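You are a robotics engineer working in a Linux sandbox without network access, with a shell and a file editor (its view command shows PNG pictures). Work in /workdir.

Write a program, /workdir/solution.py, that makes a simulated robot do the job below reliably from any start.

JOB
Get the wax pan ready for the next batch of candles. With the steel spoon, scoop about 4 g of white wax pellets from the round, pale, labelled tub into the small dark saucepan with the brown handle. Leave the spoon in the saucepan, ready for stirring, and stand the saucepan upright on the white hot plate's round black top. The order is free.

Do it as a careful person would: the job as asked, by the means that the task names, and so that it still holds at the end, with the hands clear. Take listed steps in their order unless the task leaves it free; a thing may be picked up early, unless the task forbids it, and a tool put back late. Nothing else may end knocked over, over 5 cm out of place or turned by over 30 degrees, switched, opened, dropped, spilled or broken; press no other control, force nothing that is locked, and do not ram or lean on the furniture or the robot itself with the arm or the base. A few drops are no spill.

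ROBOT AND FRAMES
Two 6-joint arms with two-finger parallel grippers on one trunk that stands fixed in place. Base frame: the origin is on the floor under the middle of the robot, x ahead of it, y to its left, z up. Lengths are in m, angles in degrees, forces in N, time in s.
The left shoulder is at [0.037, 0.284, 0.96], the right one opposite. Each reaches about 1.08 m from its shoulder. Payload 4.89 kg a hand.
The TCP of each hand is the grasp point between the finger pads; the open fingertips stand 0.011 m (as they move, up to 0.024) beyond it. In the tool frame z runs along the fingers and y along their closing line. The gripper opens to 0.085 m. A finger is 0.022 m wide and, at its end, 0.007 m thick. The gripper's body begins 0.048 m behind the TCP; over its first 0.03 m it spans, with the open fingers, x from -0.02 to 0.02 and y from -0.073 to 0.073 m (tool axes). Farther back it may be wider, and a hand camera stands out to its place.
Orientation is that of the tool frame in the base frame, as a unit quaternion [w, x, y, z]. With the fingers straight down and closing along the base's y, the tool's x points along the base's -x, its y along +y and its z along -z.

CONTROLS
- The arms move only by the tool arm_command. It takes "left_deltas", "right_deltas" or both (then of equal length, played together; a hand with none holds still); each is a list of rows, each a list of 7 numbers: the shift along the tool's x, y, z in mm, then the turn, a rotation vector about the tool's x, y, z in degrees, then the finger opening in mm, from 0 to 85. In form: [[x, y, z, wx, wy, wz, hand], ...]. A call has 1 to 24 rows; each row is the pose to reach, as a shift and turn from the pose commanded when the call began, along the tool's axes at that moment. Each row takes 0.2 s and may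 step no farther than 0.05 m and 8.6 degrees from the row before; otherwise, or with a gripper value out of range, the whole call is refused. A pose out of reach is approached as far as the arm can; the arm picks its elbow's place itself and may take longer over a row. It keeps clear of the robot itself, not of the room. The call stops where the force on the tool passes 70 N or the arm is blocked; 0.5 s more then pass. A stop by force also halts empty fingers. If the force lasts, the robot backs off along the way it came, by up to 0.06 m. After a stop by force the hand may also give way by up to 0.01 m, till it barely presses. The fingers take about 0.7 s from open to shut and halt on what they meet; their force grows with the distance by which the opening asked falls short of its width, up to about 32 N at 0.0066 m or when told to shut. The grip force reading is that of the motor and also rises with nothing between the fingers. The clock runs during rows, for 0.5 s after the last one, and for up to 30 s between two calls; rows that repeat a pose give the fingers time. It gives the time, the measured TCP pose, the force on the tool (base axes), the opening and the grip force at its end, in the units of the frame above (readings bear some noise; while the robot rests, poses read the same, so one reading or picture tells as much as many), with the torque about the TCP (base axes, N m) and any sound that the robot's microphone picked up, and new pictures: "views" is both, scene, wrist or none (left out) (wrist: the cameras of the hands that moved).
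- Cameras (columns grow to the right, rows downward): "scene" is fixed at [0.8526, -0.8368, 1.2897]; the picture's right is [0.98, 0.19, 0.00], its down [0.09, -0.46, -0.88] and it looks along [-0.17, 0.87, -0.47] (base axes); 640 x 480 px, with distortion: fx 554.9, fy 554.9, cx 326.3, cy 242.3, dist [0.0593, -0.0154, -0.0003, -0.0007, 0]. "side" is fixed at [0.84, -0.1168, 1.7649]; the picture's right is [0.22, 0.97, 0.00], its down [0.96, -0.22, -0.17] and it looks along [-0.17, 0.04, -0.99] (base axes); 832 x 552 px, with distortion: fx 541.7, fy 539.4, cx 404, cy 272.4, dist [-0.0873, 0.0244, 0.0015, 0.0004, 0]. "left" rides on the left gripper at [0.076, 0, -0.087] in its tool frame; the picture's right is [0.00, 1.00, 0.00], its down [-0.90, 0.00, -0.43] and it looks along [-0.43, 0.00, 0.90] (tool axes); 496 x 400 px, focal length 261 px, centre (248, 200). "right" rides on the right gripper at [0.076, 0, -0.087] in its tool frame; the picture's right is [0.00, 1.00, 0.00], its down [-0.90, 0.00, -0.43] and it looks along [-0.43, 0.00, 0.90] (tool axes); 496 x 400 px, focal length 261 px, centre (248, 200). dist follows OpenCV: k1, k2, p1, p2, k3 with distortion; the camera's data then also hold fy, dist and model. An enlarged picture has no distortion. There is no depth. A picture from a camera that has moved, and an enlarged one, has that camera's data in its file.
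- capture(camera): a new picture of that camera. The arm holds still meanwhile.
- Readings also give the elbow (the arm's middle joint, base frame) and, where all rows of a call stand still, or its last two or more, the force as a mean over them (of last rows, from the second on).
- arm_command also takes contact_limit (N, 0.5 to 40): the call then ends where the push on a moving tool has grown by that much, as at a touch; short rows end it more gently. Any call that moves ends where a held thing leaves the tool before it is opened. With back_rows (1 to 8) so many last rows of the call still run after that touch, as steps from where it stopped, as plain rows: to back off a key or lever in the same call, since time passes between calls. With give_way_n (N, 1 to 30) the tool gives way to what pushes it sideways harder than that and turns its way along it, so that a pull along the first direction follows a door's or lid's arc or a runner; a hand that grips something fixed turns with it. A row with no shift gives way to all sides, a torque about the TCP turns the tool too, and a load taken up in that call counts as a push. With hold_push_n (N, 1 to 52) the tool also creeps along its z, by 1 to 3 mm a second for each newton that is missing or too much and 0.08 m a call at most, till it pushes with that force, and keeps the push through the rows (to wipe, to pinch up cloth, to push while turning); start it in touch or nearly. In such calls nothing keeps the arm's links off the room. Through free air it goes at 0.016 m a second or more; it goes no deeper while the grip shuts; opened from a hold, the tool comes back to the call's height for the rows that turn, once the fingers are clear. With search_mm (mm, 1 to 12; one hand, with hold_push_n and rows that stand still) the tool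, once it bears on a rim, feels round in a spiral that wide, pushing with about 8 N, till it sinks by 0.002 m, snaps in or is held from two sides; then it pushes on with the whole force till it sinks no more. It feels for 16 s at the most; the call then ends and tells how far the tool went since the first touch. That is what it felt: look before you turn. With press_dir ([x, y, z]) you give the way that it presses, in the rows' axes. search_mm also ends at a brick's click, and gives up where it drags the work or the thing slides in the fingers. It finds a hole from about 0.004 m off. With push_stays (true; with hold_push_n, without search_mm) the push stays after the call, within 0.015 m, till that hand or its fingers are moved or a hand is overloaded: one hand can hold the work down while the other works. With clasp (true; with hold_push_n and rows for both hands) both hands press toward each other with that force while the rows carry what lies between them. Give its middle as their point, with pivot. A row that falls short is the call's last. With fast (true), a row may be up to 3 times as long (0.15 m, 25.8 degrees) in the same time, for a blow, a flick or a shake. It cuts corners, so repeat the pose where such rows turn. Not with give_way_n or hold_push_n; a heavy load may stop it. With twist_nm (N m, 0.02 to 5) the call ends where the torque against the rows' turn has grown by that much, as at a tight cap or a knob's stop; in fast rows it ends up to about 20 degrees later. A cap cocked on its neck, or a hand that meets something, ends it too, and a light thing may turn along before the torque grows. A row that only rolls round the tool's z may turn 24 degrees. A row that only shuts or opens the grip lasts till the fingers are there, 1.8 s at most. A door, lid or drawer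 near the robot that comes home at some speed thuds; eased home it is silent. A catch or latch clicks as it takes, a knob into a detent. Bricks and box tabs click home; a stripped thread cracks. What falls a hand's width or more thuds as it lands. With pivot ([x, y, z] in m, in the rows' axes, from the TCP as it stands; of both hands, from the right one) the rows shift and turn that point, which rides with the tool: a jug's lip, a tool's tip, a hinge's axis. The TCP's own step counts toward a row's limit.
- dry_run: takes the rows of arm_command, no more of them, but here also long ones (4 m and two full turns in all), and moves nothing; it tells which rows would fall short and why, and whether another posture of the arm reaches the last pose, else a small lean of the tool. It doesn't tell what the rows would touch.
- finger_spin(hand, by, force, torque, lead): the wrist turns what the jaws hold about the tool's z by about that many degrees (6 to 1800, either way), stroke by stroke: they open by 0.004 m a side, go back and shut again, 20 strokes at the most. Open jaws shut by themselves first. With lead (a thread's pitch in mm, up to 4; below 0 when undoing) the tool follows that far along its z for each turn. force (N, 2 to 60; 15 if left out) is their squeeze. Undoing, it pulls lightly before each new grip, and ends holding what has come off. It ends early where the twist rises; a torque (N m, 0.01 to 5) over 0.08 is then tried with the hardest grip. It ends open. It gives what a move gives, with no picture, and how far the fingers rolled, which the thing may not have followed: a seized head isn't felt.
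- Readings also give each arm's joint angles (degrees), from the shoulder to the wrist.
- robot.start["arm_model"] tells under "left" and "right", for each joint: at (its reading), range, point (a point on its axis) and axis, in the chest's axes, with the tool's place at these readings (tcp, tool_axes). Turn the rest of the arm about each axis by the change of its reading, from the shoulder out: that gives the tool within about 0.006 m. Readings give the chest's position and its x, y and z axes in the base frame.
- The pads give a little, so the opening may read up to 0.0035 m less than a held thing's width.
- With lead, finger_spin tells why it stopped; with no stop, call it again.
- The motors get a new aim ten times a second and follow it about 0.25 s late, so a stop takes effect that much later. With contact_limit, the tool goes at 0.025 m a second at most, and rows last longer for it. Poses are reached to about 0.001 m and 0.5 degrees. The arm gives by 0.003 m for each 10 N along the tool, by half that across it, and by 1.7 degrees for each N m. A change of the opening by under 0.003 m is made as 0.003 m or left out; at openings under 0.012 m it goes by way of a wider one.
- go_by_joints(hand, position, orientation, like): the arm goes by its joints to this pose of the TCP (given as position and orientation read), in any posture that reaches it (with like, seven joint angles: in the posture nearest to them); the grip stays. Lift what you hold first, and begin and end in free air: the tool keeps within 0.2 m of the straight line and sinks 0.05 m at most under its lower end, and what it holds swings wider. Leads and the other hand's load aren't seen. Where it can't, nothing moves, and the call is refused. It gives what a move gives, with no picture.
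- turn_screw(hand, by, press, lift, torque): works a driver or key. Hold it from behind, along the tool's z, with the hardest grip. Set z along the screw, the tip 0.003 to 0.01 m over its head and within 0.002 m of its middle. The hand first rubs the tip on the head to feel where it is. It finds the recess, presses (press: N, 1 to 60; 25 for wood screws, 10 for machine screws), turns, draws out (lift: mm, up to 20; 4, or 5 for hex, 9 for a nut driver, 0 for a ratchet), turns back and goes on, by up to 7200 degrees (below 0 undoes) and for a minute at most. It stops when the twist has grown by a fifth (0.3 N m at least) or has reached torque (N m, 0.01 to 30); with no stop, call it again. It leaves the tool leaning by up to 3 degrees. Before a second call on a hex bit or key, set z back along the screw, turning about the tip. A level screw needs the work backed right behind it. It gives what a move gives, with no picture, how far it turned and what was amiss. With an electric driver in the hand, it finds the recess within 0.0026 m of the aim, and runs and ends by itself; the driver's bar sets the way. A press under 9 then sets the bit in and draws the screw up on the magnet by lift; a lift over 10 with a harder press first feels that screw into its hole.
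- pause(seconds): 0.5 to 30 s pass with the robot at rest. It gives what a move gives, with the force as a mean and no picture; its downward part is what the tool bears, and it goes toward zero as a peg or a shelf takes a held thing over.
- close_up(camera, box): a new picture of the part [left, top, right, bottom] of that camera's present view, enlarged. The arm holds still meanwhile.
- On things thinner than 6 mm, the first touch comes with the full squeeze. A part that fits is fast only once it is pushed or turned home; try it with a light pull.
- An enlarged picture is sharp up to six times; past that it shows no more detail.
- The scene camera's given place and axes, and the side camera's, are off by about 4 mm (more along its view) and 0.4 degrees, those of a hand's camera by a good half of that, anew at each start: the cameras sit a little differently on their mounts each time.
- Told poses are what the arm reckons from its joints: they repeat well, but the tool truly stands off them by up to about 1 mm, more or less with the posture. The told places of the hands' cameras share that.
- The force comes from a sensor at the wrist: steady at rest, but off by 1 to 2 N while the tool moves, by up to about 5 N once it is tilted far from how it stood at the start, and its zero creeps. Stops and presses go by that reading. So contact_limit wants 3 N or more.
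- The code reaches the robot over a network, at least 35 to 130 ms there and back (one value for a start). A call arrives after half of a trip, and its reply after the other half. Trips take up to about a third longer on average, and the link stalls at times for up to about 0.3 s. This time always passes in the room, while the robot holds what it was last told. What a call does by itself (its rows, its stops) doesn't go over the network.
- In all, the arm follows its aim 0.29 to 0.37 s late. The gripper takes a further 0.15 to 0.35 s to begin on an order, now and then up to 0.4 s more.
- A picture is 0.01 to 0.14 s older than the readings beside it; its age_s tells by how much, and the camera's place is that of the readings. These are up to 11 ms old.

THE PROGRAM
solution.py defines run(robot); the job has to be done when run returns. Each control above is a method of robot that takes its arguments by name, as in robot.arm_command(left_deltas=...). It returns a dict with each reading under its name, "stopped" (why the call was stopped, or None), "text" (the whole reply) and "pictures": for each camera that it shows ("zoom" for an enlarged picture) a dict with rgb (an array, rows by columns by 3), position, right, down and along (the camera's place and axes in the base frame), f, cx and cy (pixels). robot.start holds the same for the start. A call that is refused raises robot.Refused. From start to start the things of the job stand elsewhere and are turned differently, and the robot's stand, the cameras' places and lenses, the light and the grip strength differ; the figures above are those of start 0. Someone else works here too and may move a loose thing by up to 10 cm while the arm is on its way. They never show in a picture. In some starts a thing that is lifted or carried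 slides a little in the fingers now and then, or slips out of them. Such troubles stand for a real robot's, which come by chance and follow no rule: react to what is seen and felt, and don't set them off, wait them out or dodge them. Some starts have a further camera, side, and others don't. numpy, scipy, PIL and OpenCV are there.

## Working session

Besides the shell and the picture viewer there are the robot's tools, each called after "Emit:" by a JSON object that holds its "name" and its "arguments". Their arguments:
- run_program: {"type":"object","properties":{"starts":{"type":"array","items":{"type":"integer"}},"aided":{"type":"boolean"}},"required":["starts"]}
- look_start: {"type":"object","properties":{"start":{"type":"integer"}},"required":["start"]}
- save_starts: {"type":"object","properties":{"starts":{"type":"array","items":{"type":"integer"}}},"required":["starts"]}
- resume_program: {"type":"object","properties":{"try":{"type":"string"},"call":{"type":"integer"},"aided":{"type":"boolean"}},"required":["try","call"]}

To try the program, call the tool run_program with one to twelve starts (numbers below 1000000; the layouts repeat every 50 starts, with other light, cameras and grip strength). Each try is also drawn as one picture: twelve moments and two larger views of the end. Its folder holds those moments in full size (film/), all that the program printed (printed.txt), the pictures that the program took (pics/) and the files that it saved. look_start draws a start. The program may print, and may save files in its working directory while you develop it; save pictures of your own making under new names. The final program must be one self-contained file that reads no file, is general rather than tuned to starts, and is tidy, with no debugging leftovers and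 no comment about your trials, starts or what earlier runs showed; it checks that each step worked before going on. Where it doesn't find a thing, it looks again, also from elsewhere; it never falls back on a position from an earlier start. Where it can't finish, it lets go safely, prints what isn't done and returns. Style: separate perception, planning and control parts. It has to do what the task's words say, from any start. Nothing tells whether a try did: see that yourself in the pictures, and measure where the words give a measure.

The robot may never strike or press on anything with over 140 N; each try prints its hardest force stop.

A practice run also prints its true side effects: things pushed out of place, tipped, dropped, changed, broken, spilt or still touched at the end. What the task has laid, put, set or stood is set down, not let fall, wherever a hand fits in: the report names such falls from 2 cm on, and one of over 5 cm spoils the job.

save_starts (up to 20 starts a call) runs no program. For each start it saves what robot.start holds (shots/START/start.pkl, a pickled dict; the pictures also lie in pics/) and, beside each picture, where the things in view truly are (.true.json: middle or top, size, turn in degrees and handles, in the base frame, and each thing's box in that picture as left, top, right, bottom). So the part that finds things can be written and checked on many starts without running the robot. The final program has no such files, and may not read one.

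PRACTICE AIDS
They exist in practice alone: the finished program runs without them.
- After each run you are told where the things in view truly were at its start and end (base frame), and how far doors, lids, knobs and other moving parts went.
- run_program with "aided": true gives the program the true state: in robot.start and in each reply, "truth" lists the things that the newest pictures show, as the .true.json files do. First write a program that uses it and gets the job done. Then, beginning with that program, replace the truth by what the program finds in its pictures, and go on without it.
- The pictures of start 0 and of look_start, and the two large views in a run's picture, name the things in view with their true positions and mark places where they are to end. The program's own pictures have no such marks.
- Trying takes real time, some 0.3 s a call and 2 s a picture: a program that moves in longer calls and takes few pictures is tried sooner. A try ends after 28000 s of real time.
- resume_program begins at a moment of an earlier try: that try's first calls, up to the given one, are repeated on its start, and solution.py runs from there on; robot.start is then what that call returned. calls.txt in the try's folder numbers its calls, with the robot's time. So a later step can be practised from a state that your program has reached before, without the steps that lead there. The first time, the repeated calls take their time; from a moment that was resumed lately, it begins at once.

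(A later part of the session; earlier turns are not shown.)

Emit:
{"name": "run_program", "arguments": {"starts": [40,41,42,43,44,45,46,47,48,49], "aided": false}}

```text
start 40: the program ran to its end; ended at 213 s after 123 calls; force stops 0; side effects: none; picture: runs/042_start40/film.png
truly, at the start (base frame, m): steel spoon middle [0.841, -0.093, 0.769], turned -85.0 degrees; wax pellet tub middle [0.626, -0.252, 0.798], turned -26.0 degrees; wax pan middle [0.548, 0.206, 0.793], turned 96.0 degrees; hot plate ring top [0.897, 0.068, 0.826], turned -85.0 degrees; hot plate knob middle [0.812, 0.032, 0.792], turned to 0.0 degrees (shut 0.0, open 240.0); wax-filled foil mould middle [0.928, -0.131, 0.767], turned 98.0 degrees; foil mould middle [0.945, -0.318, 0.767], turned 63.0 degrees
truly, at the end (base frame, m): steel spoon middle [0.888, 0.031, 0.87], turned -106.0 degrees; wax pellet tub middle [0.626, -0.251, 0.798], turned -26.0 degrees; wax pan middle [0.892, 0.122, 0.858], turned 95.0 degrees; hot plate ring top [0.897, 0.068, 0.826], turned -85.0 degrees; hot plate middle [0.892, 0.07, 0.793], turned -82.0 degrees; hot plate knob middle [0.812, 0.032, 0.792], turned to -0.0 degrees (shut 0.0, open 240.0); square felt mat middle [0.9, 0.072, 0.761], its own corners [[0.799, 0.156, 0.761], [0.818, -0.03, 0.761], [0.999, -0.012, 0.761], [0.981, 0.174, 0.761]], 100% lying open; wax-filled foil mould middle [0.928, -0.131, 0.767], turned 98.0 degrees; foil mould middle [0.974, -0.062, 0.767], turned 150.0 degrees; lilac paint jar lid middle [1.044, 0.303, 0.817], turned -71.0 degrees; foil mould middle [0.963, -0.11, 0.767], turned 133.0 degrees; orange pen middle [1.125, 0.18, 0.835], turned -155.0 degrees; hot plate cord middle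 [0.947, 0.358, 0.797]; yellow pen middle [1.125, 0.193, 0.834], turned -75.0 degrees; pencil middle [1.125, 0.203, 0.838], turned -127.0 degrees; pink marker middle [1.132, 0.176, 0.837], turned 70.0 degrees
truly, parts that move: hot plate knob turns from 0 (shut) to 240 (open) degrees: 0 at the start, 0 to 0 on the way, -0 at the end; second yellow socket switch turns from -13 (shut) to 13 (open) degrees: 13 at the start, 13 to 13 on the way, 13 at the end; blue socket switch turns from -13 (shut) to 13 (open) degrees: 13 at the start, 13 to 13 on the way, 13 at the end; green socket switch turns from -13 (shut) to 13 (open) degrees: 13 at the start, 13 to 13 on the way, 13 at the end; red socket switch turns from -13 (shut) to 13 (open) degrees: 13 at the start, 13 to 13 on the way, 13 at the end
Done, with about 4.3 g of pellets.

start 41: the program ran to its end; ended at 581 s after 419 calls; force stops 0; side effects: none; picture: runs/042_start41/film.png
truly, at the start (base frame, m): steel spoon middle [0.857, -0.152, 0.769], turned -93.0 degrees; wax pellet tub middle [0.684, -0.308, 0.798], turned -109.0 degrees; wax pan middle [0.761, 0.254, 0.793], turned -28.0 degrees; hot plate ring top [0.936, -0.001, 0.826], turned -93.0 degrees
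truly, at the end (base frame, m): steel spoon middle [0.927, -0.043, 0.871], turned -102.0 degrees; wax pellet tub middle [0.682, -0.306, 0.798], turned -112.0 degrees; wax pan middle [0.917, 0.046, 0.858], turned 110.0 degrees; hot plate ring top [0.936, 0.0, 0.826], turned -94.0 degrees; hot plate middle [0.931, 0.002, 0.794], turned -91.0 degrees; hot plate knob middle [0.847, -0.024, 0.792], turned to 0.0 degrees (shut 0.0, open 240.0); square felt mat middle [0.94, 0.002, 0.761], its own corners [[0.852, 0.101, 0.761], [0.843, -0.086, 0.761], [1.025, -0.095, 0.761], [1.035, 0.092, 0.761]], 100% lying open; wax-filled foil mould middle [0.938, -0.202, 0.767], turned 89.0 degrees; foil mould middle [0.994, -0.141, 0.767], turned 142.0 degrees; foil mould middle [0.976, -0.186, 0.767], turned 125.0 degrees; foil mould middle [1.024, -0.169, 0.767], turned -138.0 degrees; foil mould middle [0.995, -0.233, 0.767], turned -73.0 degrees; lilac paint jar lid middle [1.115, 0.211, 0.817], turned -79.0 degrees; foil mould middle [1.029, -0.21, 0.767], turned -90.0 degrees; hot plate cord middle [1.028, 0.279, 0.797]; orange pen middle [1.178, 0.077, 0.835], turned -164.0 degrees
truly, parts that move: hot plate knob turns from 0 (shut) to 240 (open) degrees: 0 at the start, 0 to 0 on the way, 0 at the end; blue socket switch turns from -13 (shut) to 13 (open) degrees: 13 at the start, 13 to 13 on the way, 13 at the end; second yellow socket switch turns from -13 (shut) to 13 (open) degrees: 13 at the start, 13 to 13 on the way, 13 at the end; green socket switch turns from -13 (shut) to 13 (open) degrees: 13 at the start, 13 to 13 on the way, 13 at the end; red socket switch turns from -13 (shut) to 13 (open) degrees: 13 at the start, 13 to 13 on the way, 13 at the end
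The spoon slipped out of the fingers; looking again.
Done, with about 4.3 g of pellets.

start 42: the program ran to its end; ended at 320 s after 199 calls; force stops 0; side effects: none; picture: runs/042_start42/film.png
truly, at the start (base frame, m): steel spoon middle [0.86, -0.156, 0.769], turned -90.0 degrees; wax pellet tub middle [0.596, -0.266, 0.798], turned -99.0 degrees; wax pan middle [0.673, 0.227, 0.793], turned -87.0 degrees; hot plate ring top [0.932, -0.001, 0.826], turned -91.0 degrees
truly, at the end (base frame, m): steel spoon middle [0.913, -0.036, 0.87], turned -125.0 degrees; wax pellet tub middle [0.596, -0.266, 0.798], turned -99.0 degrees; wax pan middle [0.912, 0.048, 0.858], turned 110.0 degrees; hot plate ring top [0.932, -0.001, 0.826], turned -91.0 degrees; hot plate middle [0.927, 0.001, 0.794], turned -88.0 degrees; hot plate knob middle [0.844, -0.028, 0.792], turned to 0.0 degrees (shut 0.0, open 240.0); square felt mat middle [0.936, 0.002, 0.761], its own corners [[0.844, 0.097, 0.761], [0.843, -0.09, 0.761], [1.026, -0.092, 0.761], [1.027, 0.096, 0.761]], 100% lying open; wax-filled foil mould middle [0.943, -0.202, 0.767], turned 92.0 degrees; foil mould middle [0.98, -0.184, 0.767], turned 128.0 degrees; foil mould middle [0.996, -0.138, 0.767], turned 144.0 degrees; foil mould middle [1.028, -0.165, 0.767], turned -136.0 degrees; foil mould middle [1.002, -0.231, 0.767], turned -70.0 degrees; lilac paint jar lid middle [1.102, 0.218, 0.817], turned -77.0 degrees; hot plate cord middle [1.011, 0.282, 0.797]; foil mould middle [1.035, -0.206, 0.767], turned -88.0 degrees; orange pen middle [1.17, 0.087, 0.835], turned -161.0 degrees
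truly, parts that move: hot plate knob turns from 0 (shut) to 240 (open) degrees: 0 at the start, 0 to 0 on the way, 0 at the end; blue socket switch turns from -13 (shut) to 13 (open) degrees: 13 at the start, 13 to 13 on the way, 13 at the end; second yellow socket switch turns from -13 (shut) to 13 (open) degrees: 13 at the start, 13 to 13 on the way, 13 at the end
Done, with about 4.4 g of pellets.

start 43: the program ran to its end; ended at 308 s after 190 calls; force stops 0; side effects: none; picture: runs/042_start43/film.png
truly, at the start (base frame, m): steel spoon middle [0.896, -0.069, 0.769], turned -88.0 degrees; wax pellet tub middle [0.774, -0.094, 0.798], turned -89.0 degrees; wax pan middle [0.66, 0.352, 0.793], turned 93.0 degrees; hot plate ring top [0.963, 0.088, 0.826], turned -89.0 degrees
truly, at the end (base frame, m): steel spoon middle [0.948, 0.049, 0.87], turned -110.0 degrees; wax pellet tub middle [0.773, -0.092, 0.798], turned -90.0 degrees; wax pan middle [0.96, 0.139, 0.858], turned 90.0 degrees; hot plate ring top [0.963, 0.088, 0.826], turned -89.0 degrees; hot plate middle [0.958, 0.09, 0.794], turned -86.0 degrees; hot plate knob middle [0.876, 0.058, 0.792], turned to 0.0 degrees (shut 0.0, open 240.0); square felt mat middle [0.966, 0.091, 0.761], its own corners [[0.872, 0.182, 0.761], [0.877, -0.005, 0.761], [1.06, 0.0, 0.761], [1.054, 0.187, 0.761]], 100% lying open; wax-filled foil mould middle [0.98, -0.112, 0.767], turned 94.0 degrees; foil mould middle [1.031, -0.047, 0.767], turned 146.0 degrees; foil mould middle [1.017, -0.094, 0.767], turned 130.0 degrees; lilac paint jar lid middle [1.125, 0.313, 0.817], turned -75.0 degrees; orange pen middle [1.198, 0.184, 0.835], turned -159.0 degrees; hot plate cord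 middle [1.032, 0.374, 0.797]; yellow pen middle [1.199, 0.198, 0.834], turned -79.0 degrees; foil mould middle [1.064, -0.073, 0.767], turned -134.0 degrees; pencil middle [1.2, 0.207, 0.838], turned -131.0 degrees
truly, parts that move: hot plate knob turns from 0 (shut) to 240 (open) degrees: 0 at the start, 0 to 0 on the way, 0 at the end; blue socket switch turns from -13 (shut) to 13 (open) degrees: 13 at the start, 13 to 13 on the way, 13 at the end
Done, with about 4.1 g of pellets.

start 44: the program ran to its end; ended at 363 s after 227 calls; force stops 0; side effects: none; picture: runs/042_start44/film.png
truly, at the start (base frame, m): steel spoon middle [0.877, -0.149, 0.769], turned -93.0 degrees; wax pellet tub middle [0.674, -0.209, 0.798], turned 162.0 degrees; wax pan middle [0.715, 0.215, 0.793], turned 16.0 degrees; hot plate ring top [0.958, 0.002, 0.826], turned -94.0 degrees; phone charger middle [0.91, 0.474, 0.771], turned -96.0 degrees
truly, at the end (base frame, m): steel spoon middle [0.941, -0.032, 0.871], turned -113.0 degrees; wax pellet tub middle [0.673, -0.206, 0.798], turned 163.0 degrees; wax pan middle [0.942, 0.052, 0.858], turned 110.0 degrees; hot plate ring top [0.958, 0.002, 0.826], turned -94.0 degrees; hot plate middle [0.953, 0.004, 0.793], turned -92.0 degrees; hot plate knob middle [0.869, -0.021, 0.792], turned to 0.0 degrees (shut 0.0, open 240.0); square felt mat middle [0.962, 0.005, 0.761], its own corners [[0.876, 0.104, 0.761], [0.864, -0.082, 0.761], [1.046, -0.094, 0.761], [1.058, 0.093, 0.761]], 100% lying open; wax-filled foil mould middle [0.957, -0.199, 0.767], turned 89.0 degrees; foil mould middle [1.014, -0.139, 0.767], turned 141.0 degrees; foil mould middle [0.996, -0.184, 0.767], turned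 124.0 degrees; foil mould middle [1.044, -0.167, 0.767], turned -139.0 degrees; foil mould middle [1.015, -0.231, 0.767], turned -73.0 degrees; lilac paint jar lid middle [1.14, 0.211, 0.817], turned -80.0 degrees; hot plate cord middle [1.052, 0.28, 0.797]; foil mould middle [1.049, -0.208, 0.767], turned -91.0 degrees; orange pen middle [1.2, 0.077, 0.835], turned -164.0 degrees
truly, parts that move: hot plate knob turns from 0 (shut) to 240 (open) degrees: 0 at the start, 0 to 0 on the way, 0 at the end; blue socket switch turns from -13 (shut) to 13 (open) degrees: 13 at the start, 13 to 13 on the way, 13 at the end
Done, with about 3.7 g of pellets.

start 45: the program ran to its end; ended at 370 s after 249 calls; force stops 0; side effects: none; picture: runs/042_start45/film.png
truly, at the start (base frame, m): steel spoon middle [0.91, -0.245, 0.769], turned -94.0 degrees; wax pellet tub middle [0.721, -0.31, 0.798], turned 112.0 degrees; wax pan middle [0.753, 0.096, 0.793], turned -117.0 degrees; hot plate ring top [0.993, -0.096, 0.826], turned -95.0 degrees; hot plate knob middle [0.903, -0.117, 0.792], turned to 0.0 degrees (shut 0.0, open 240.0)
truly, at the end (base frame, m): steel spoon middle [0.972, -0.132, 0.871], turned -111.0 degrees; wax pellet tub middle [0.721, -0.308, 0.798], turned 112.0 degrees; wax pan middle [0.973, -0.048, 0.858], turned 110.0 degrees; hot plate ring top [0.993, -0.096, 0.826], turned -95.0 degrees; hot plate middle [0.988, -0.094, 0.793], turned -92.0 degrees; hot plate knob middle [0.904, -0.117, 0.792], turned to 0.0 degrees (shut 0.0, open 240.0); square felt mat middle [0.997, -0.093, 0.761], its own corners [[0.912, 0.008, 0.761], [0.898, -0.179, 0.761], [1.08, -0.193, 0.761], [1.094, -0.006, 0.761]],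 100% lying open; wax-filled foil mould middle [0.99, -0.297, 0.767], turned 88.0 degrees; foil mould middle [1.047, -0.237, 0.767], turned 140.0 degrees; foil mould middle [1.028, -0.282, 0.767], turned 124.0 degrees; foil mould middle [1.077, -0.266, 0.767], turned -140.0 degrees; foil mould middle [1.047, -0.33, 0.767], turned -74.0 degrees; hot plate cord middle [1.092, 0.181, 0.797]; lilac paint jar lid middle [1.178, 0.111, 0.817], turned -81.0 degrees; foil mould middle [1.081, -0.307, 0.767], turned -92.0 degrees; orange pen middle [1.237, -0.024, 0.835], turned -165.0 degrees
truly, parts that move: hot plate knob turns from 0 (shut) to 240 (open) degrees: 0 at the start, 0 to 0 on the way, 0 at the end; blue socket switch turns from -13 (shut) to 13 (open) degrees: 13 at the start, 13 to 13 on the way, 13 at the end; second yellow socket switch turns from -13 (shut) to 13 (open) degrees: 13 at the start, 13 to 13 on the way, 13 at the end; green socket switch turns from -13 (shut) to 13 (open) degrees: 13 at the start, 13 to 13 on the way, 13 at the end
Done, with about 4.4 g of pellets.

start 46: the program ran to its end; ended at 357 s after 233 calls; force stops 0; side effects: none; picture: runs/042_start46/film.png
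truly, at the start (base frame, m): steel spoon middle [0.84, -0.119, 0.769], turned -92.0 degrees; wax pellet tub middle [0.705, -0.293, 0.798], turned 31.0 degrees; wax pan middle [0.63, -0.065, 0.793], turned -2.0 degrees; hot plate ring top [0.916, 0.034, 0.826], turned -92.0 degrees; foil mould middle [0.916, -0.355, 0.767], turned 56.0 degrees
truly, at the end (base frame, m): steel spoon middle [0.907, -0.007, 0.871], turned -105.0 degrees; wax pellet tub middle [0.704, -0.294, 0.798], turned 30.0 degrees; wax pan middle [0.897, 0.08, 0.858], turned 110.0 degrees; hot plate ring top [0.916, 0.034, 0.827], turned -92.0 degrees; hot plate middle [0.911, 0.036, 0.794], turned -90.0 degrees; hot plate knob middle [0.827, 0.009, 0.792], turned to 0.0 degrees (shut 0.0, open 240.0); square felt mat middle [0.92, 0.037, 0.761], its own corners [[0.831, 0.134, 0.761], [0.825, -0.053, 0.761], [1.007, -0.059, 0.761], [1.013, 0.128, 0.761]], 100% lying open; foil mould middle [0.977, -0.105, 0.767], turned 143.0 degrees; wax-filled foil mould middle [0.922, -0.167, 0.767], turned 91.0 degrees; lilac paint jar lid middle [1.091, 0.249, 0.817], turned -78.0 degrees; foil mould middle [0.96, -0.15, 0.767], turned 126.0 degrees; hot plate cord middle [1.002, 0.316, 0.797]; orange pen middle [1.156, 0.116, 0.835], turned -163.0 degrees; foil mould middle [1.008, -0.132, 0.767], turned -137.0 degrees; yellow pen middle [1.158, 0.13, 0.834], turned -82.0 degrees; pink marker middle [1.162, 0.112, 0.837], turned 63.0 degrees
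truly, parts that move: hot plate knob turns from 0 (shut) to 240 (open) degrees: 0 at the start, 0 to 0 on the way, 0 at the end; blue socket switch turns from -13 (shut) to 13 (open) degrees: 13 at the start, 13 to 13 on the way, 13 at the end; second yellow socket switch turns from -13 (shut) to 13 (open) degrees: 13 at the start, 13 to 13 on the way, 13 at the end
Done, with about 4.2 g of pellets.

start 47: the program ran to its end; ended at 276 s after 162 calls; force stops 0; side effects: none; picture: runs/042_start47/film.png
truly, at the start (base frame, m): steel spoon middle [0.877, -0.222, 0.769], turned -94.0 degrees; wax pellet tub middle [0.716, -0.009, 0.798], turned -137.0 degrees; wax pan middle [0.774, 0.182, 0.793], turned 138.0 degrees; hot plate ring top [0.959, -0.072, 0.826], turned -95.0 degrees
truly, at the end (base frame, m): steel spoon middle [0.927, -0.094, 0.87], turned -158.0 degrees; wax pellet tub middle [0.716, -0.007, 0.798], turned -137.0 degrees; wax pan middle [0.939, -0.023, 0.859], turned 110.0 degrees; hot plate ring top [0.959, -0.072, 0.826], turned -95.0 degrees; hot plate middle [0.954, -0.07, 0.793], turned -92.0 degrees; hot plate knob middle [0.869, -0.094, 0.792], turned to 0.0 degrees (shut 0.0, open 240.0); square felt mat middle [0.963, -0.069, 0.761], its own corners [[0.877, 0.031, 0.761], [0.865, -0.156, 0.761], [1.047, -0.168, 0.761], [1.059, 0.018, 0.761]], 100% lying open; wax-filled foil mould middle [0.957, -0.273, 0.767], turned 88.0 degrees; foil mould middle [0.995, -0.258, 0.767], turned 124.0 degrees; foil mould middle [1.014, -0.213, 0.767], turned 140.0 degrees; foil mould middle [1.044, -0.241, 0.767], turned -139.0 degrees; foil mould middle [1.014, -0.306, 0.767], turned -74.0 degrees; hot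 plate cord middle [1.056, 0.206, 0.797]; lilac paint jar lid middle [1.142, 0.136, 0.817], turned -80.0 degrees; foil mould middle [1.048, -0.282, 0.767], turned -91.0 degrees; orange pen middle [1.202, 0.001, 0.835], turned -165.0 degrees
truly, parts that move: hot plate knob turns from 0 (shut) to 240 (open) degrees: 0 at the start, 0 to 0 on the way, 0 at the end; blue socket switch turns from -13 (shut) to 13 (open) degrees: 13 at the start, 13 to 13 on the way, 13 at the end; second yellow socket switch turns from -13 (shut) to 13 (open) degrees: 13 at the start, 13 to 13 on the way, 13 at the end
Done, with about 4.3 g of pellets.

start 48: the program ran to its end; ended at 246 s after 135 calls; force stops 0; side effects: none; picture: runs/042_start48/film.png
truly, at the start (base frame, m): steel spoon middle [0.843, -0.131, 0.769], turned -92.0 degrees; wax pellet tub middle [0.745, -0.302, 0.798], turned -63.0 degrees; wax pan middle [0.655, -0.003, 0.793], turned -91.0 degrees; hot plate ring top [0.921, 0.021, 0.826], turned -93.0 degrees; foil mould middle [0.916, -0.368, 0.767], turned 55.0 degrees
truly, at the end (base frame, m): steel spoon middle [0.914, -0.019, 0.87], turned -104.0 degrees; wax pellet tub middle [0.744, -0.301, 0.798], turned -63.0 degrees; wax pan middle [0.901, 0.069, 0.858], turned 110.0 degrees; hot plate ring top [0.921, 0.021, 0.826], turned -93.0 degrees; hot plate middle [0.917, 0.023, 0.793], turned -91.0 degrees; hot plate knob middle [0.833, -0.003, 0.792], turned to -0.0 degrees (shut 0.0, open 240.0); square felt mat middle [0.925, 0.024, 0.761], its own corners [[0.837, 0.122, 0.761], [0.829, -0.065, 0.761], [1.012, -0.073, 0.761], [1.02, 0.114, 0.761]], 100% lying open; foil mould middle [0.98, -0.119, 0.767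], turned 142.0 degrees; wax-filled foil mould middle [0.924, -0.18, 0.767], turned 90.0 degrees; foil mould middle [0.963, -0.164, 0.767], turned 125.0 degrees; lilac paint jar lid middle [1.1, 0.233, 0.817], turned -79.0 degrees; hot plate cord middle [1.011, 0.301, 0.797]; foil mould middle [1.011, -0.147, 0.767], turned -138.0 degrees; orange pen middle [1.163, 0.1, 0.835], turned -163.0 degrees; yellow pen middle [1.165, 0.113, 0.834], turned -83.0 degrees; foil mould middle [0.982, -0.212, 0.767], turned -72.0 degrees
truly, parts that move: hot plate knob turns from 0 (shut) to 240 (open) degrees: 0 at the start, 0 to 0 on the way, -0 at the end
Done, with about 4.3 g of pellets.

start 49: the program ran to its end; ended at 223 s after 123 calls; force stops 0; side effects: none; picture: runs/042_start49/film.png
truly, at the start (base frame, m): steel spoon middle [0.911, -0.162, 0.769], turned -89.0 degrees; wax pellet tub middle [0.736, -0.207, 0.798], turned 15.0 degrees; wax pan middle [0.738, 0.11, 0.793], turned 78.0 degrees; hot plate ring top [0.98, -0.005, 0.826], turned -90.0 degrees
truly, at the end (base frame, m): steel spoon middle [0.966, -0.045, 0.87], turned -119.0 degrees; wax pellet tub middle [0.736, -0.207, 0.798], turned 15.0 degrees; wax pan middle [0.973, 0.046, 0.858], turned 96.0 degrees; hot plate ring top [0.98, -0.006, 0.826], turned -89.0 degrees; hot plate middle [0.975, -0.004, 0.793], turned -87.0 degrees; hot plate knob middle [0.893, -0.036, 0.792], turned to 0.0 degrees (shut 0.0, open 240.0); square felt mat middle [0.984, -0.002, 0.761], its own corners [[0.89, 0.09, 0.761], [0.894, -0.097, 0.761], [1.076, -0.094, 0.761], [1.072, 0.094, 0.761]], 100% lying open; wax-filled foil mould middle [0.995, -0.206, 0.767], turned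 93.0 degrees; foil mould middle [1.047, -0.141, 0.767], turned 145.0 degrees; foil mould middle [1.032, -0.188, 0.767], turned 129.0 degrees; lilac paint jar lid middle [1.145, 0.218, 0.817], turned -75.0 degrees; hot plate cord middle [1.052, 0.28, 0.798]; orange pen middle [1.216, 0.089, 0.835], turned -160.0 degrees; yellow pen middle [1.217, 0.102, 0.834], turned -79.0 degrees; pencil middle [1.218, 0.111, 0.838], turned -131.0 degrees; pink marker middle [1.222, 0.085, 0.837], turned 66.0 degrees
truly, parts that move: hot plate knob turns from 0 (shut) to 240 (open) degrees: 0 at the start, 0 to 0 on the way, 0 at the end
Done, with about 4.3 g of pellets.
```

```bash
cd /workdir; cmp solution.py runs/042_start40/solution.py && echo same; python - <<'EOF'
import glob,cv2,numpy as np
rows=[]
for d in sorted(glob.glob('/workdir/runs/042_start*')):
    fs=sorted(glob.glob(d+'/pics/*.png')); Z=[i for i,f in enumerate(fs) if 'zoom' in f]
    R=[f for f in fs[Z[-1]:] if 'right' in f]
    a=cv2.resize(cv2.imread(fs[Z[-2]]),(250,200),interpolation=cv2.INTER_AREA)
    b=cv2.resize(cv2.imread(R[0])[:280,73:423],(250,200),interpolation=cv2.INTER_AREA)
    c=cv2.resize(cv2.imread(R[-1])[:260,85:410],(250,200),interpolation=cv2.INTER_AREA)
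    im=np.hstack([a,b,c]); cv2.putText(im,d[-2:],(5,20),0,0.6,(0,255,0),2); rows.append(im); print(d[-2:],len(Z)//3,end='; ')
cv2.imwrite('/workdir/tmp/v.png',np.vstack([np.hstack(rows[i:i+2]) for i in range(0,10,2)]))
EOF
grep -n -i "left the\|stopp" runs/042_start41/calls.txt | cut -c1-200 | head; sed -n 1,3p runs/042_start41/calls.txt | cut -c1-200
```

```text
same
40 3; 41 21; 42 8; 43 8; 44 8; 45 11; 46 10; 47 5; 48 3; 49 3; 1 3.8 s arm_command
2 5.4 s arm_command
3 5.5 s capture
```

View /workdir/tmp/v.png

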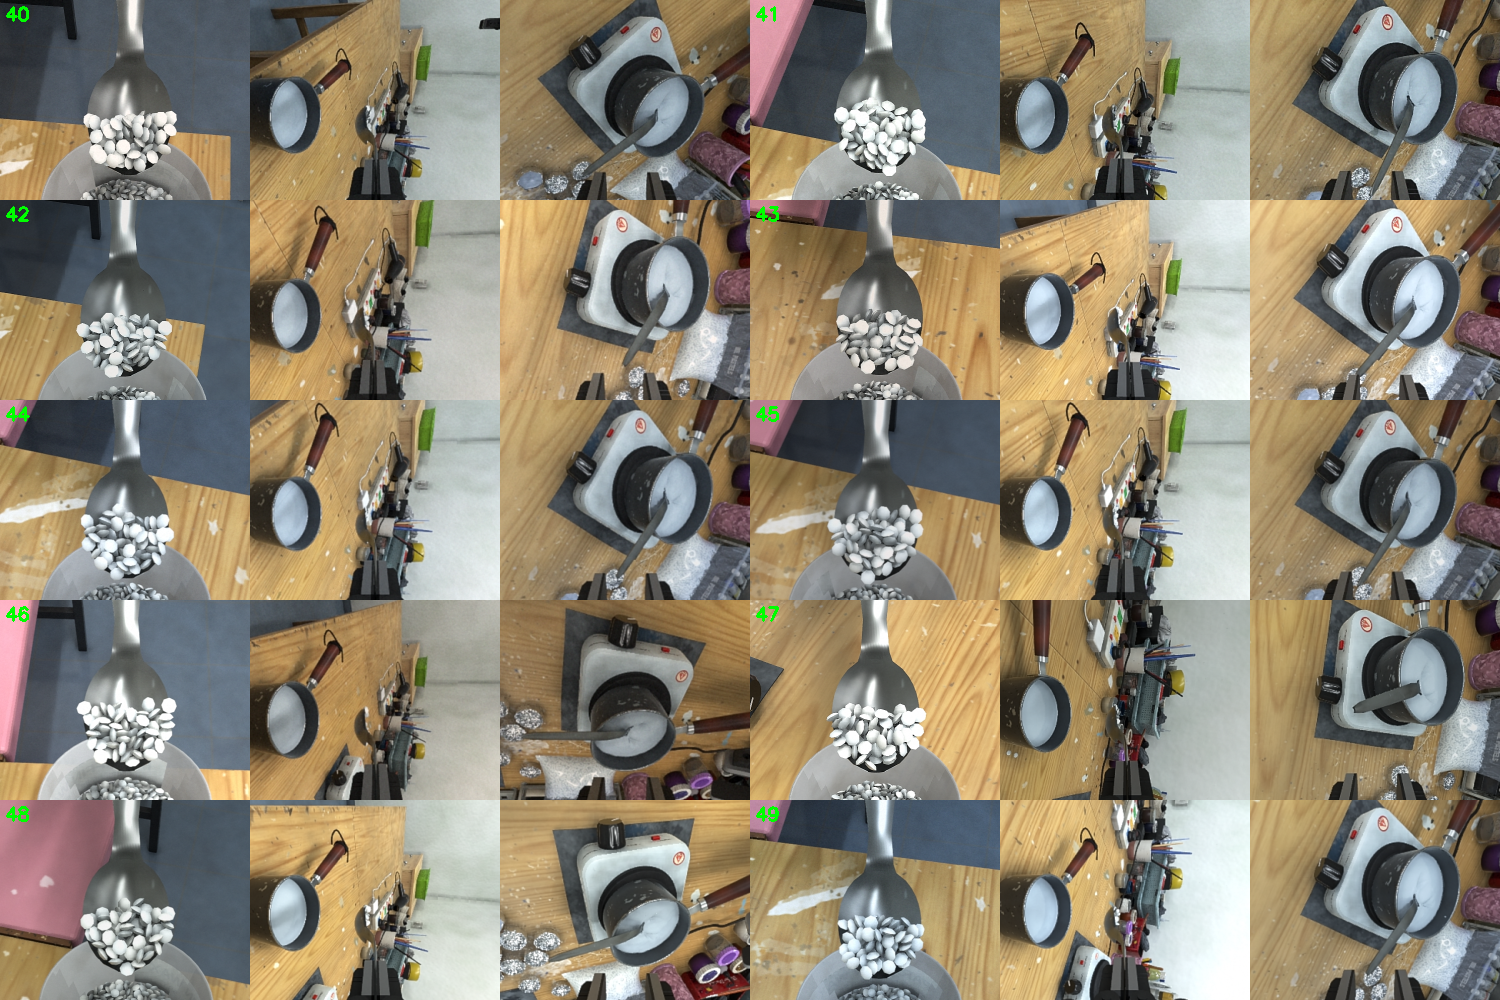

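View /workdir/runs/042_start41/film.png

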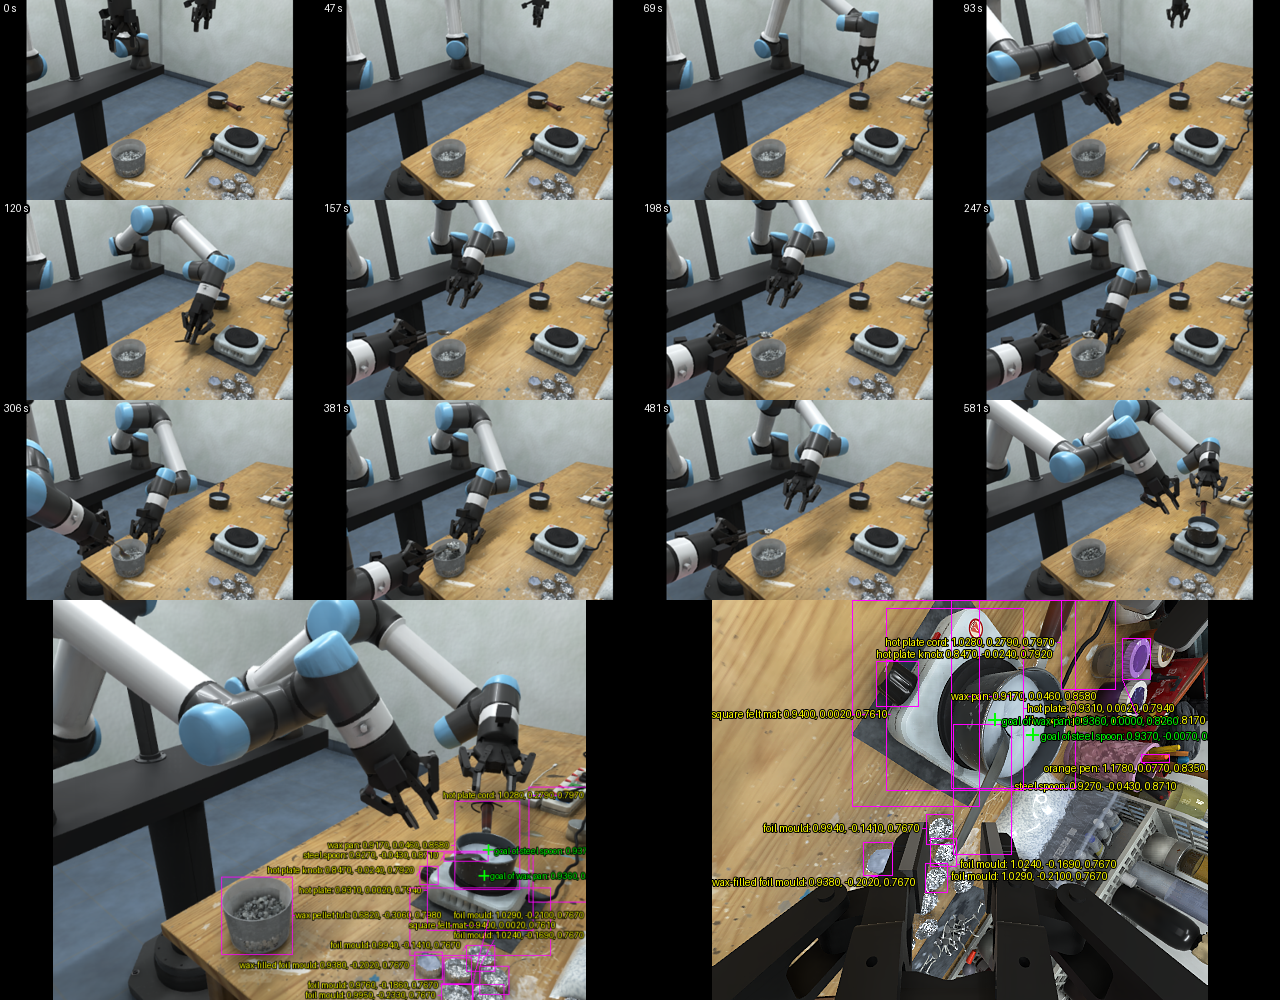

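```bash
cd /workdir; grep -H "looking again" runs/039*/printed.txt runs/04[012]*/printed.txt | sed 's/runs.//; s/.printed.txt//' | cut -c1-60
```

```text
039_start19:The spoon slipped out of the fingers; looking ag
040_start115:The spoon was not between the fingers; looking 
040_start128:The spoon slipped out of the fingers; looking a
040_start38:The spoon slipped out of the fingers; looking ag
040_start38:The pan slipped out of the fingers; looking agai
041_start203:The pan slipped out of the fingers; looking aga
041_start257:The pan slipped out of the fingers; looking aga
041_start629:The spoon slipped out of the fingers; looking a
041_start735:The pan slipped out of the fingers; looking aga
041_start735:The pan slipped out of the fingers; looking aga
042_start41:The spoon slipped out of the fingers; looking ag
```

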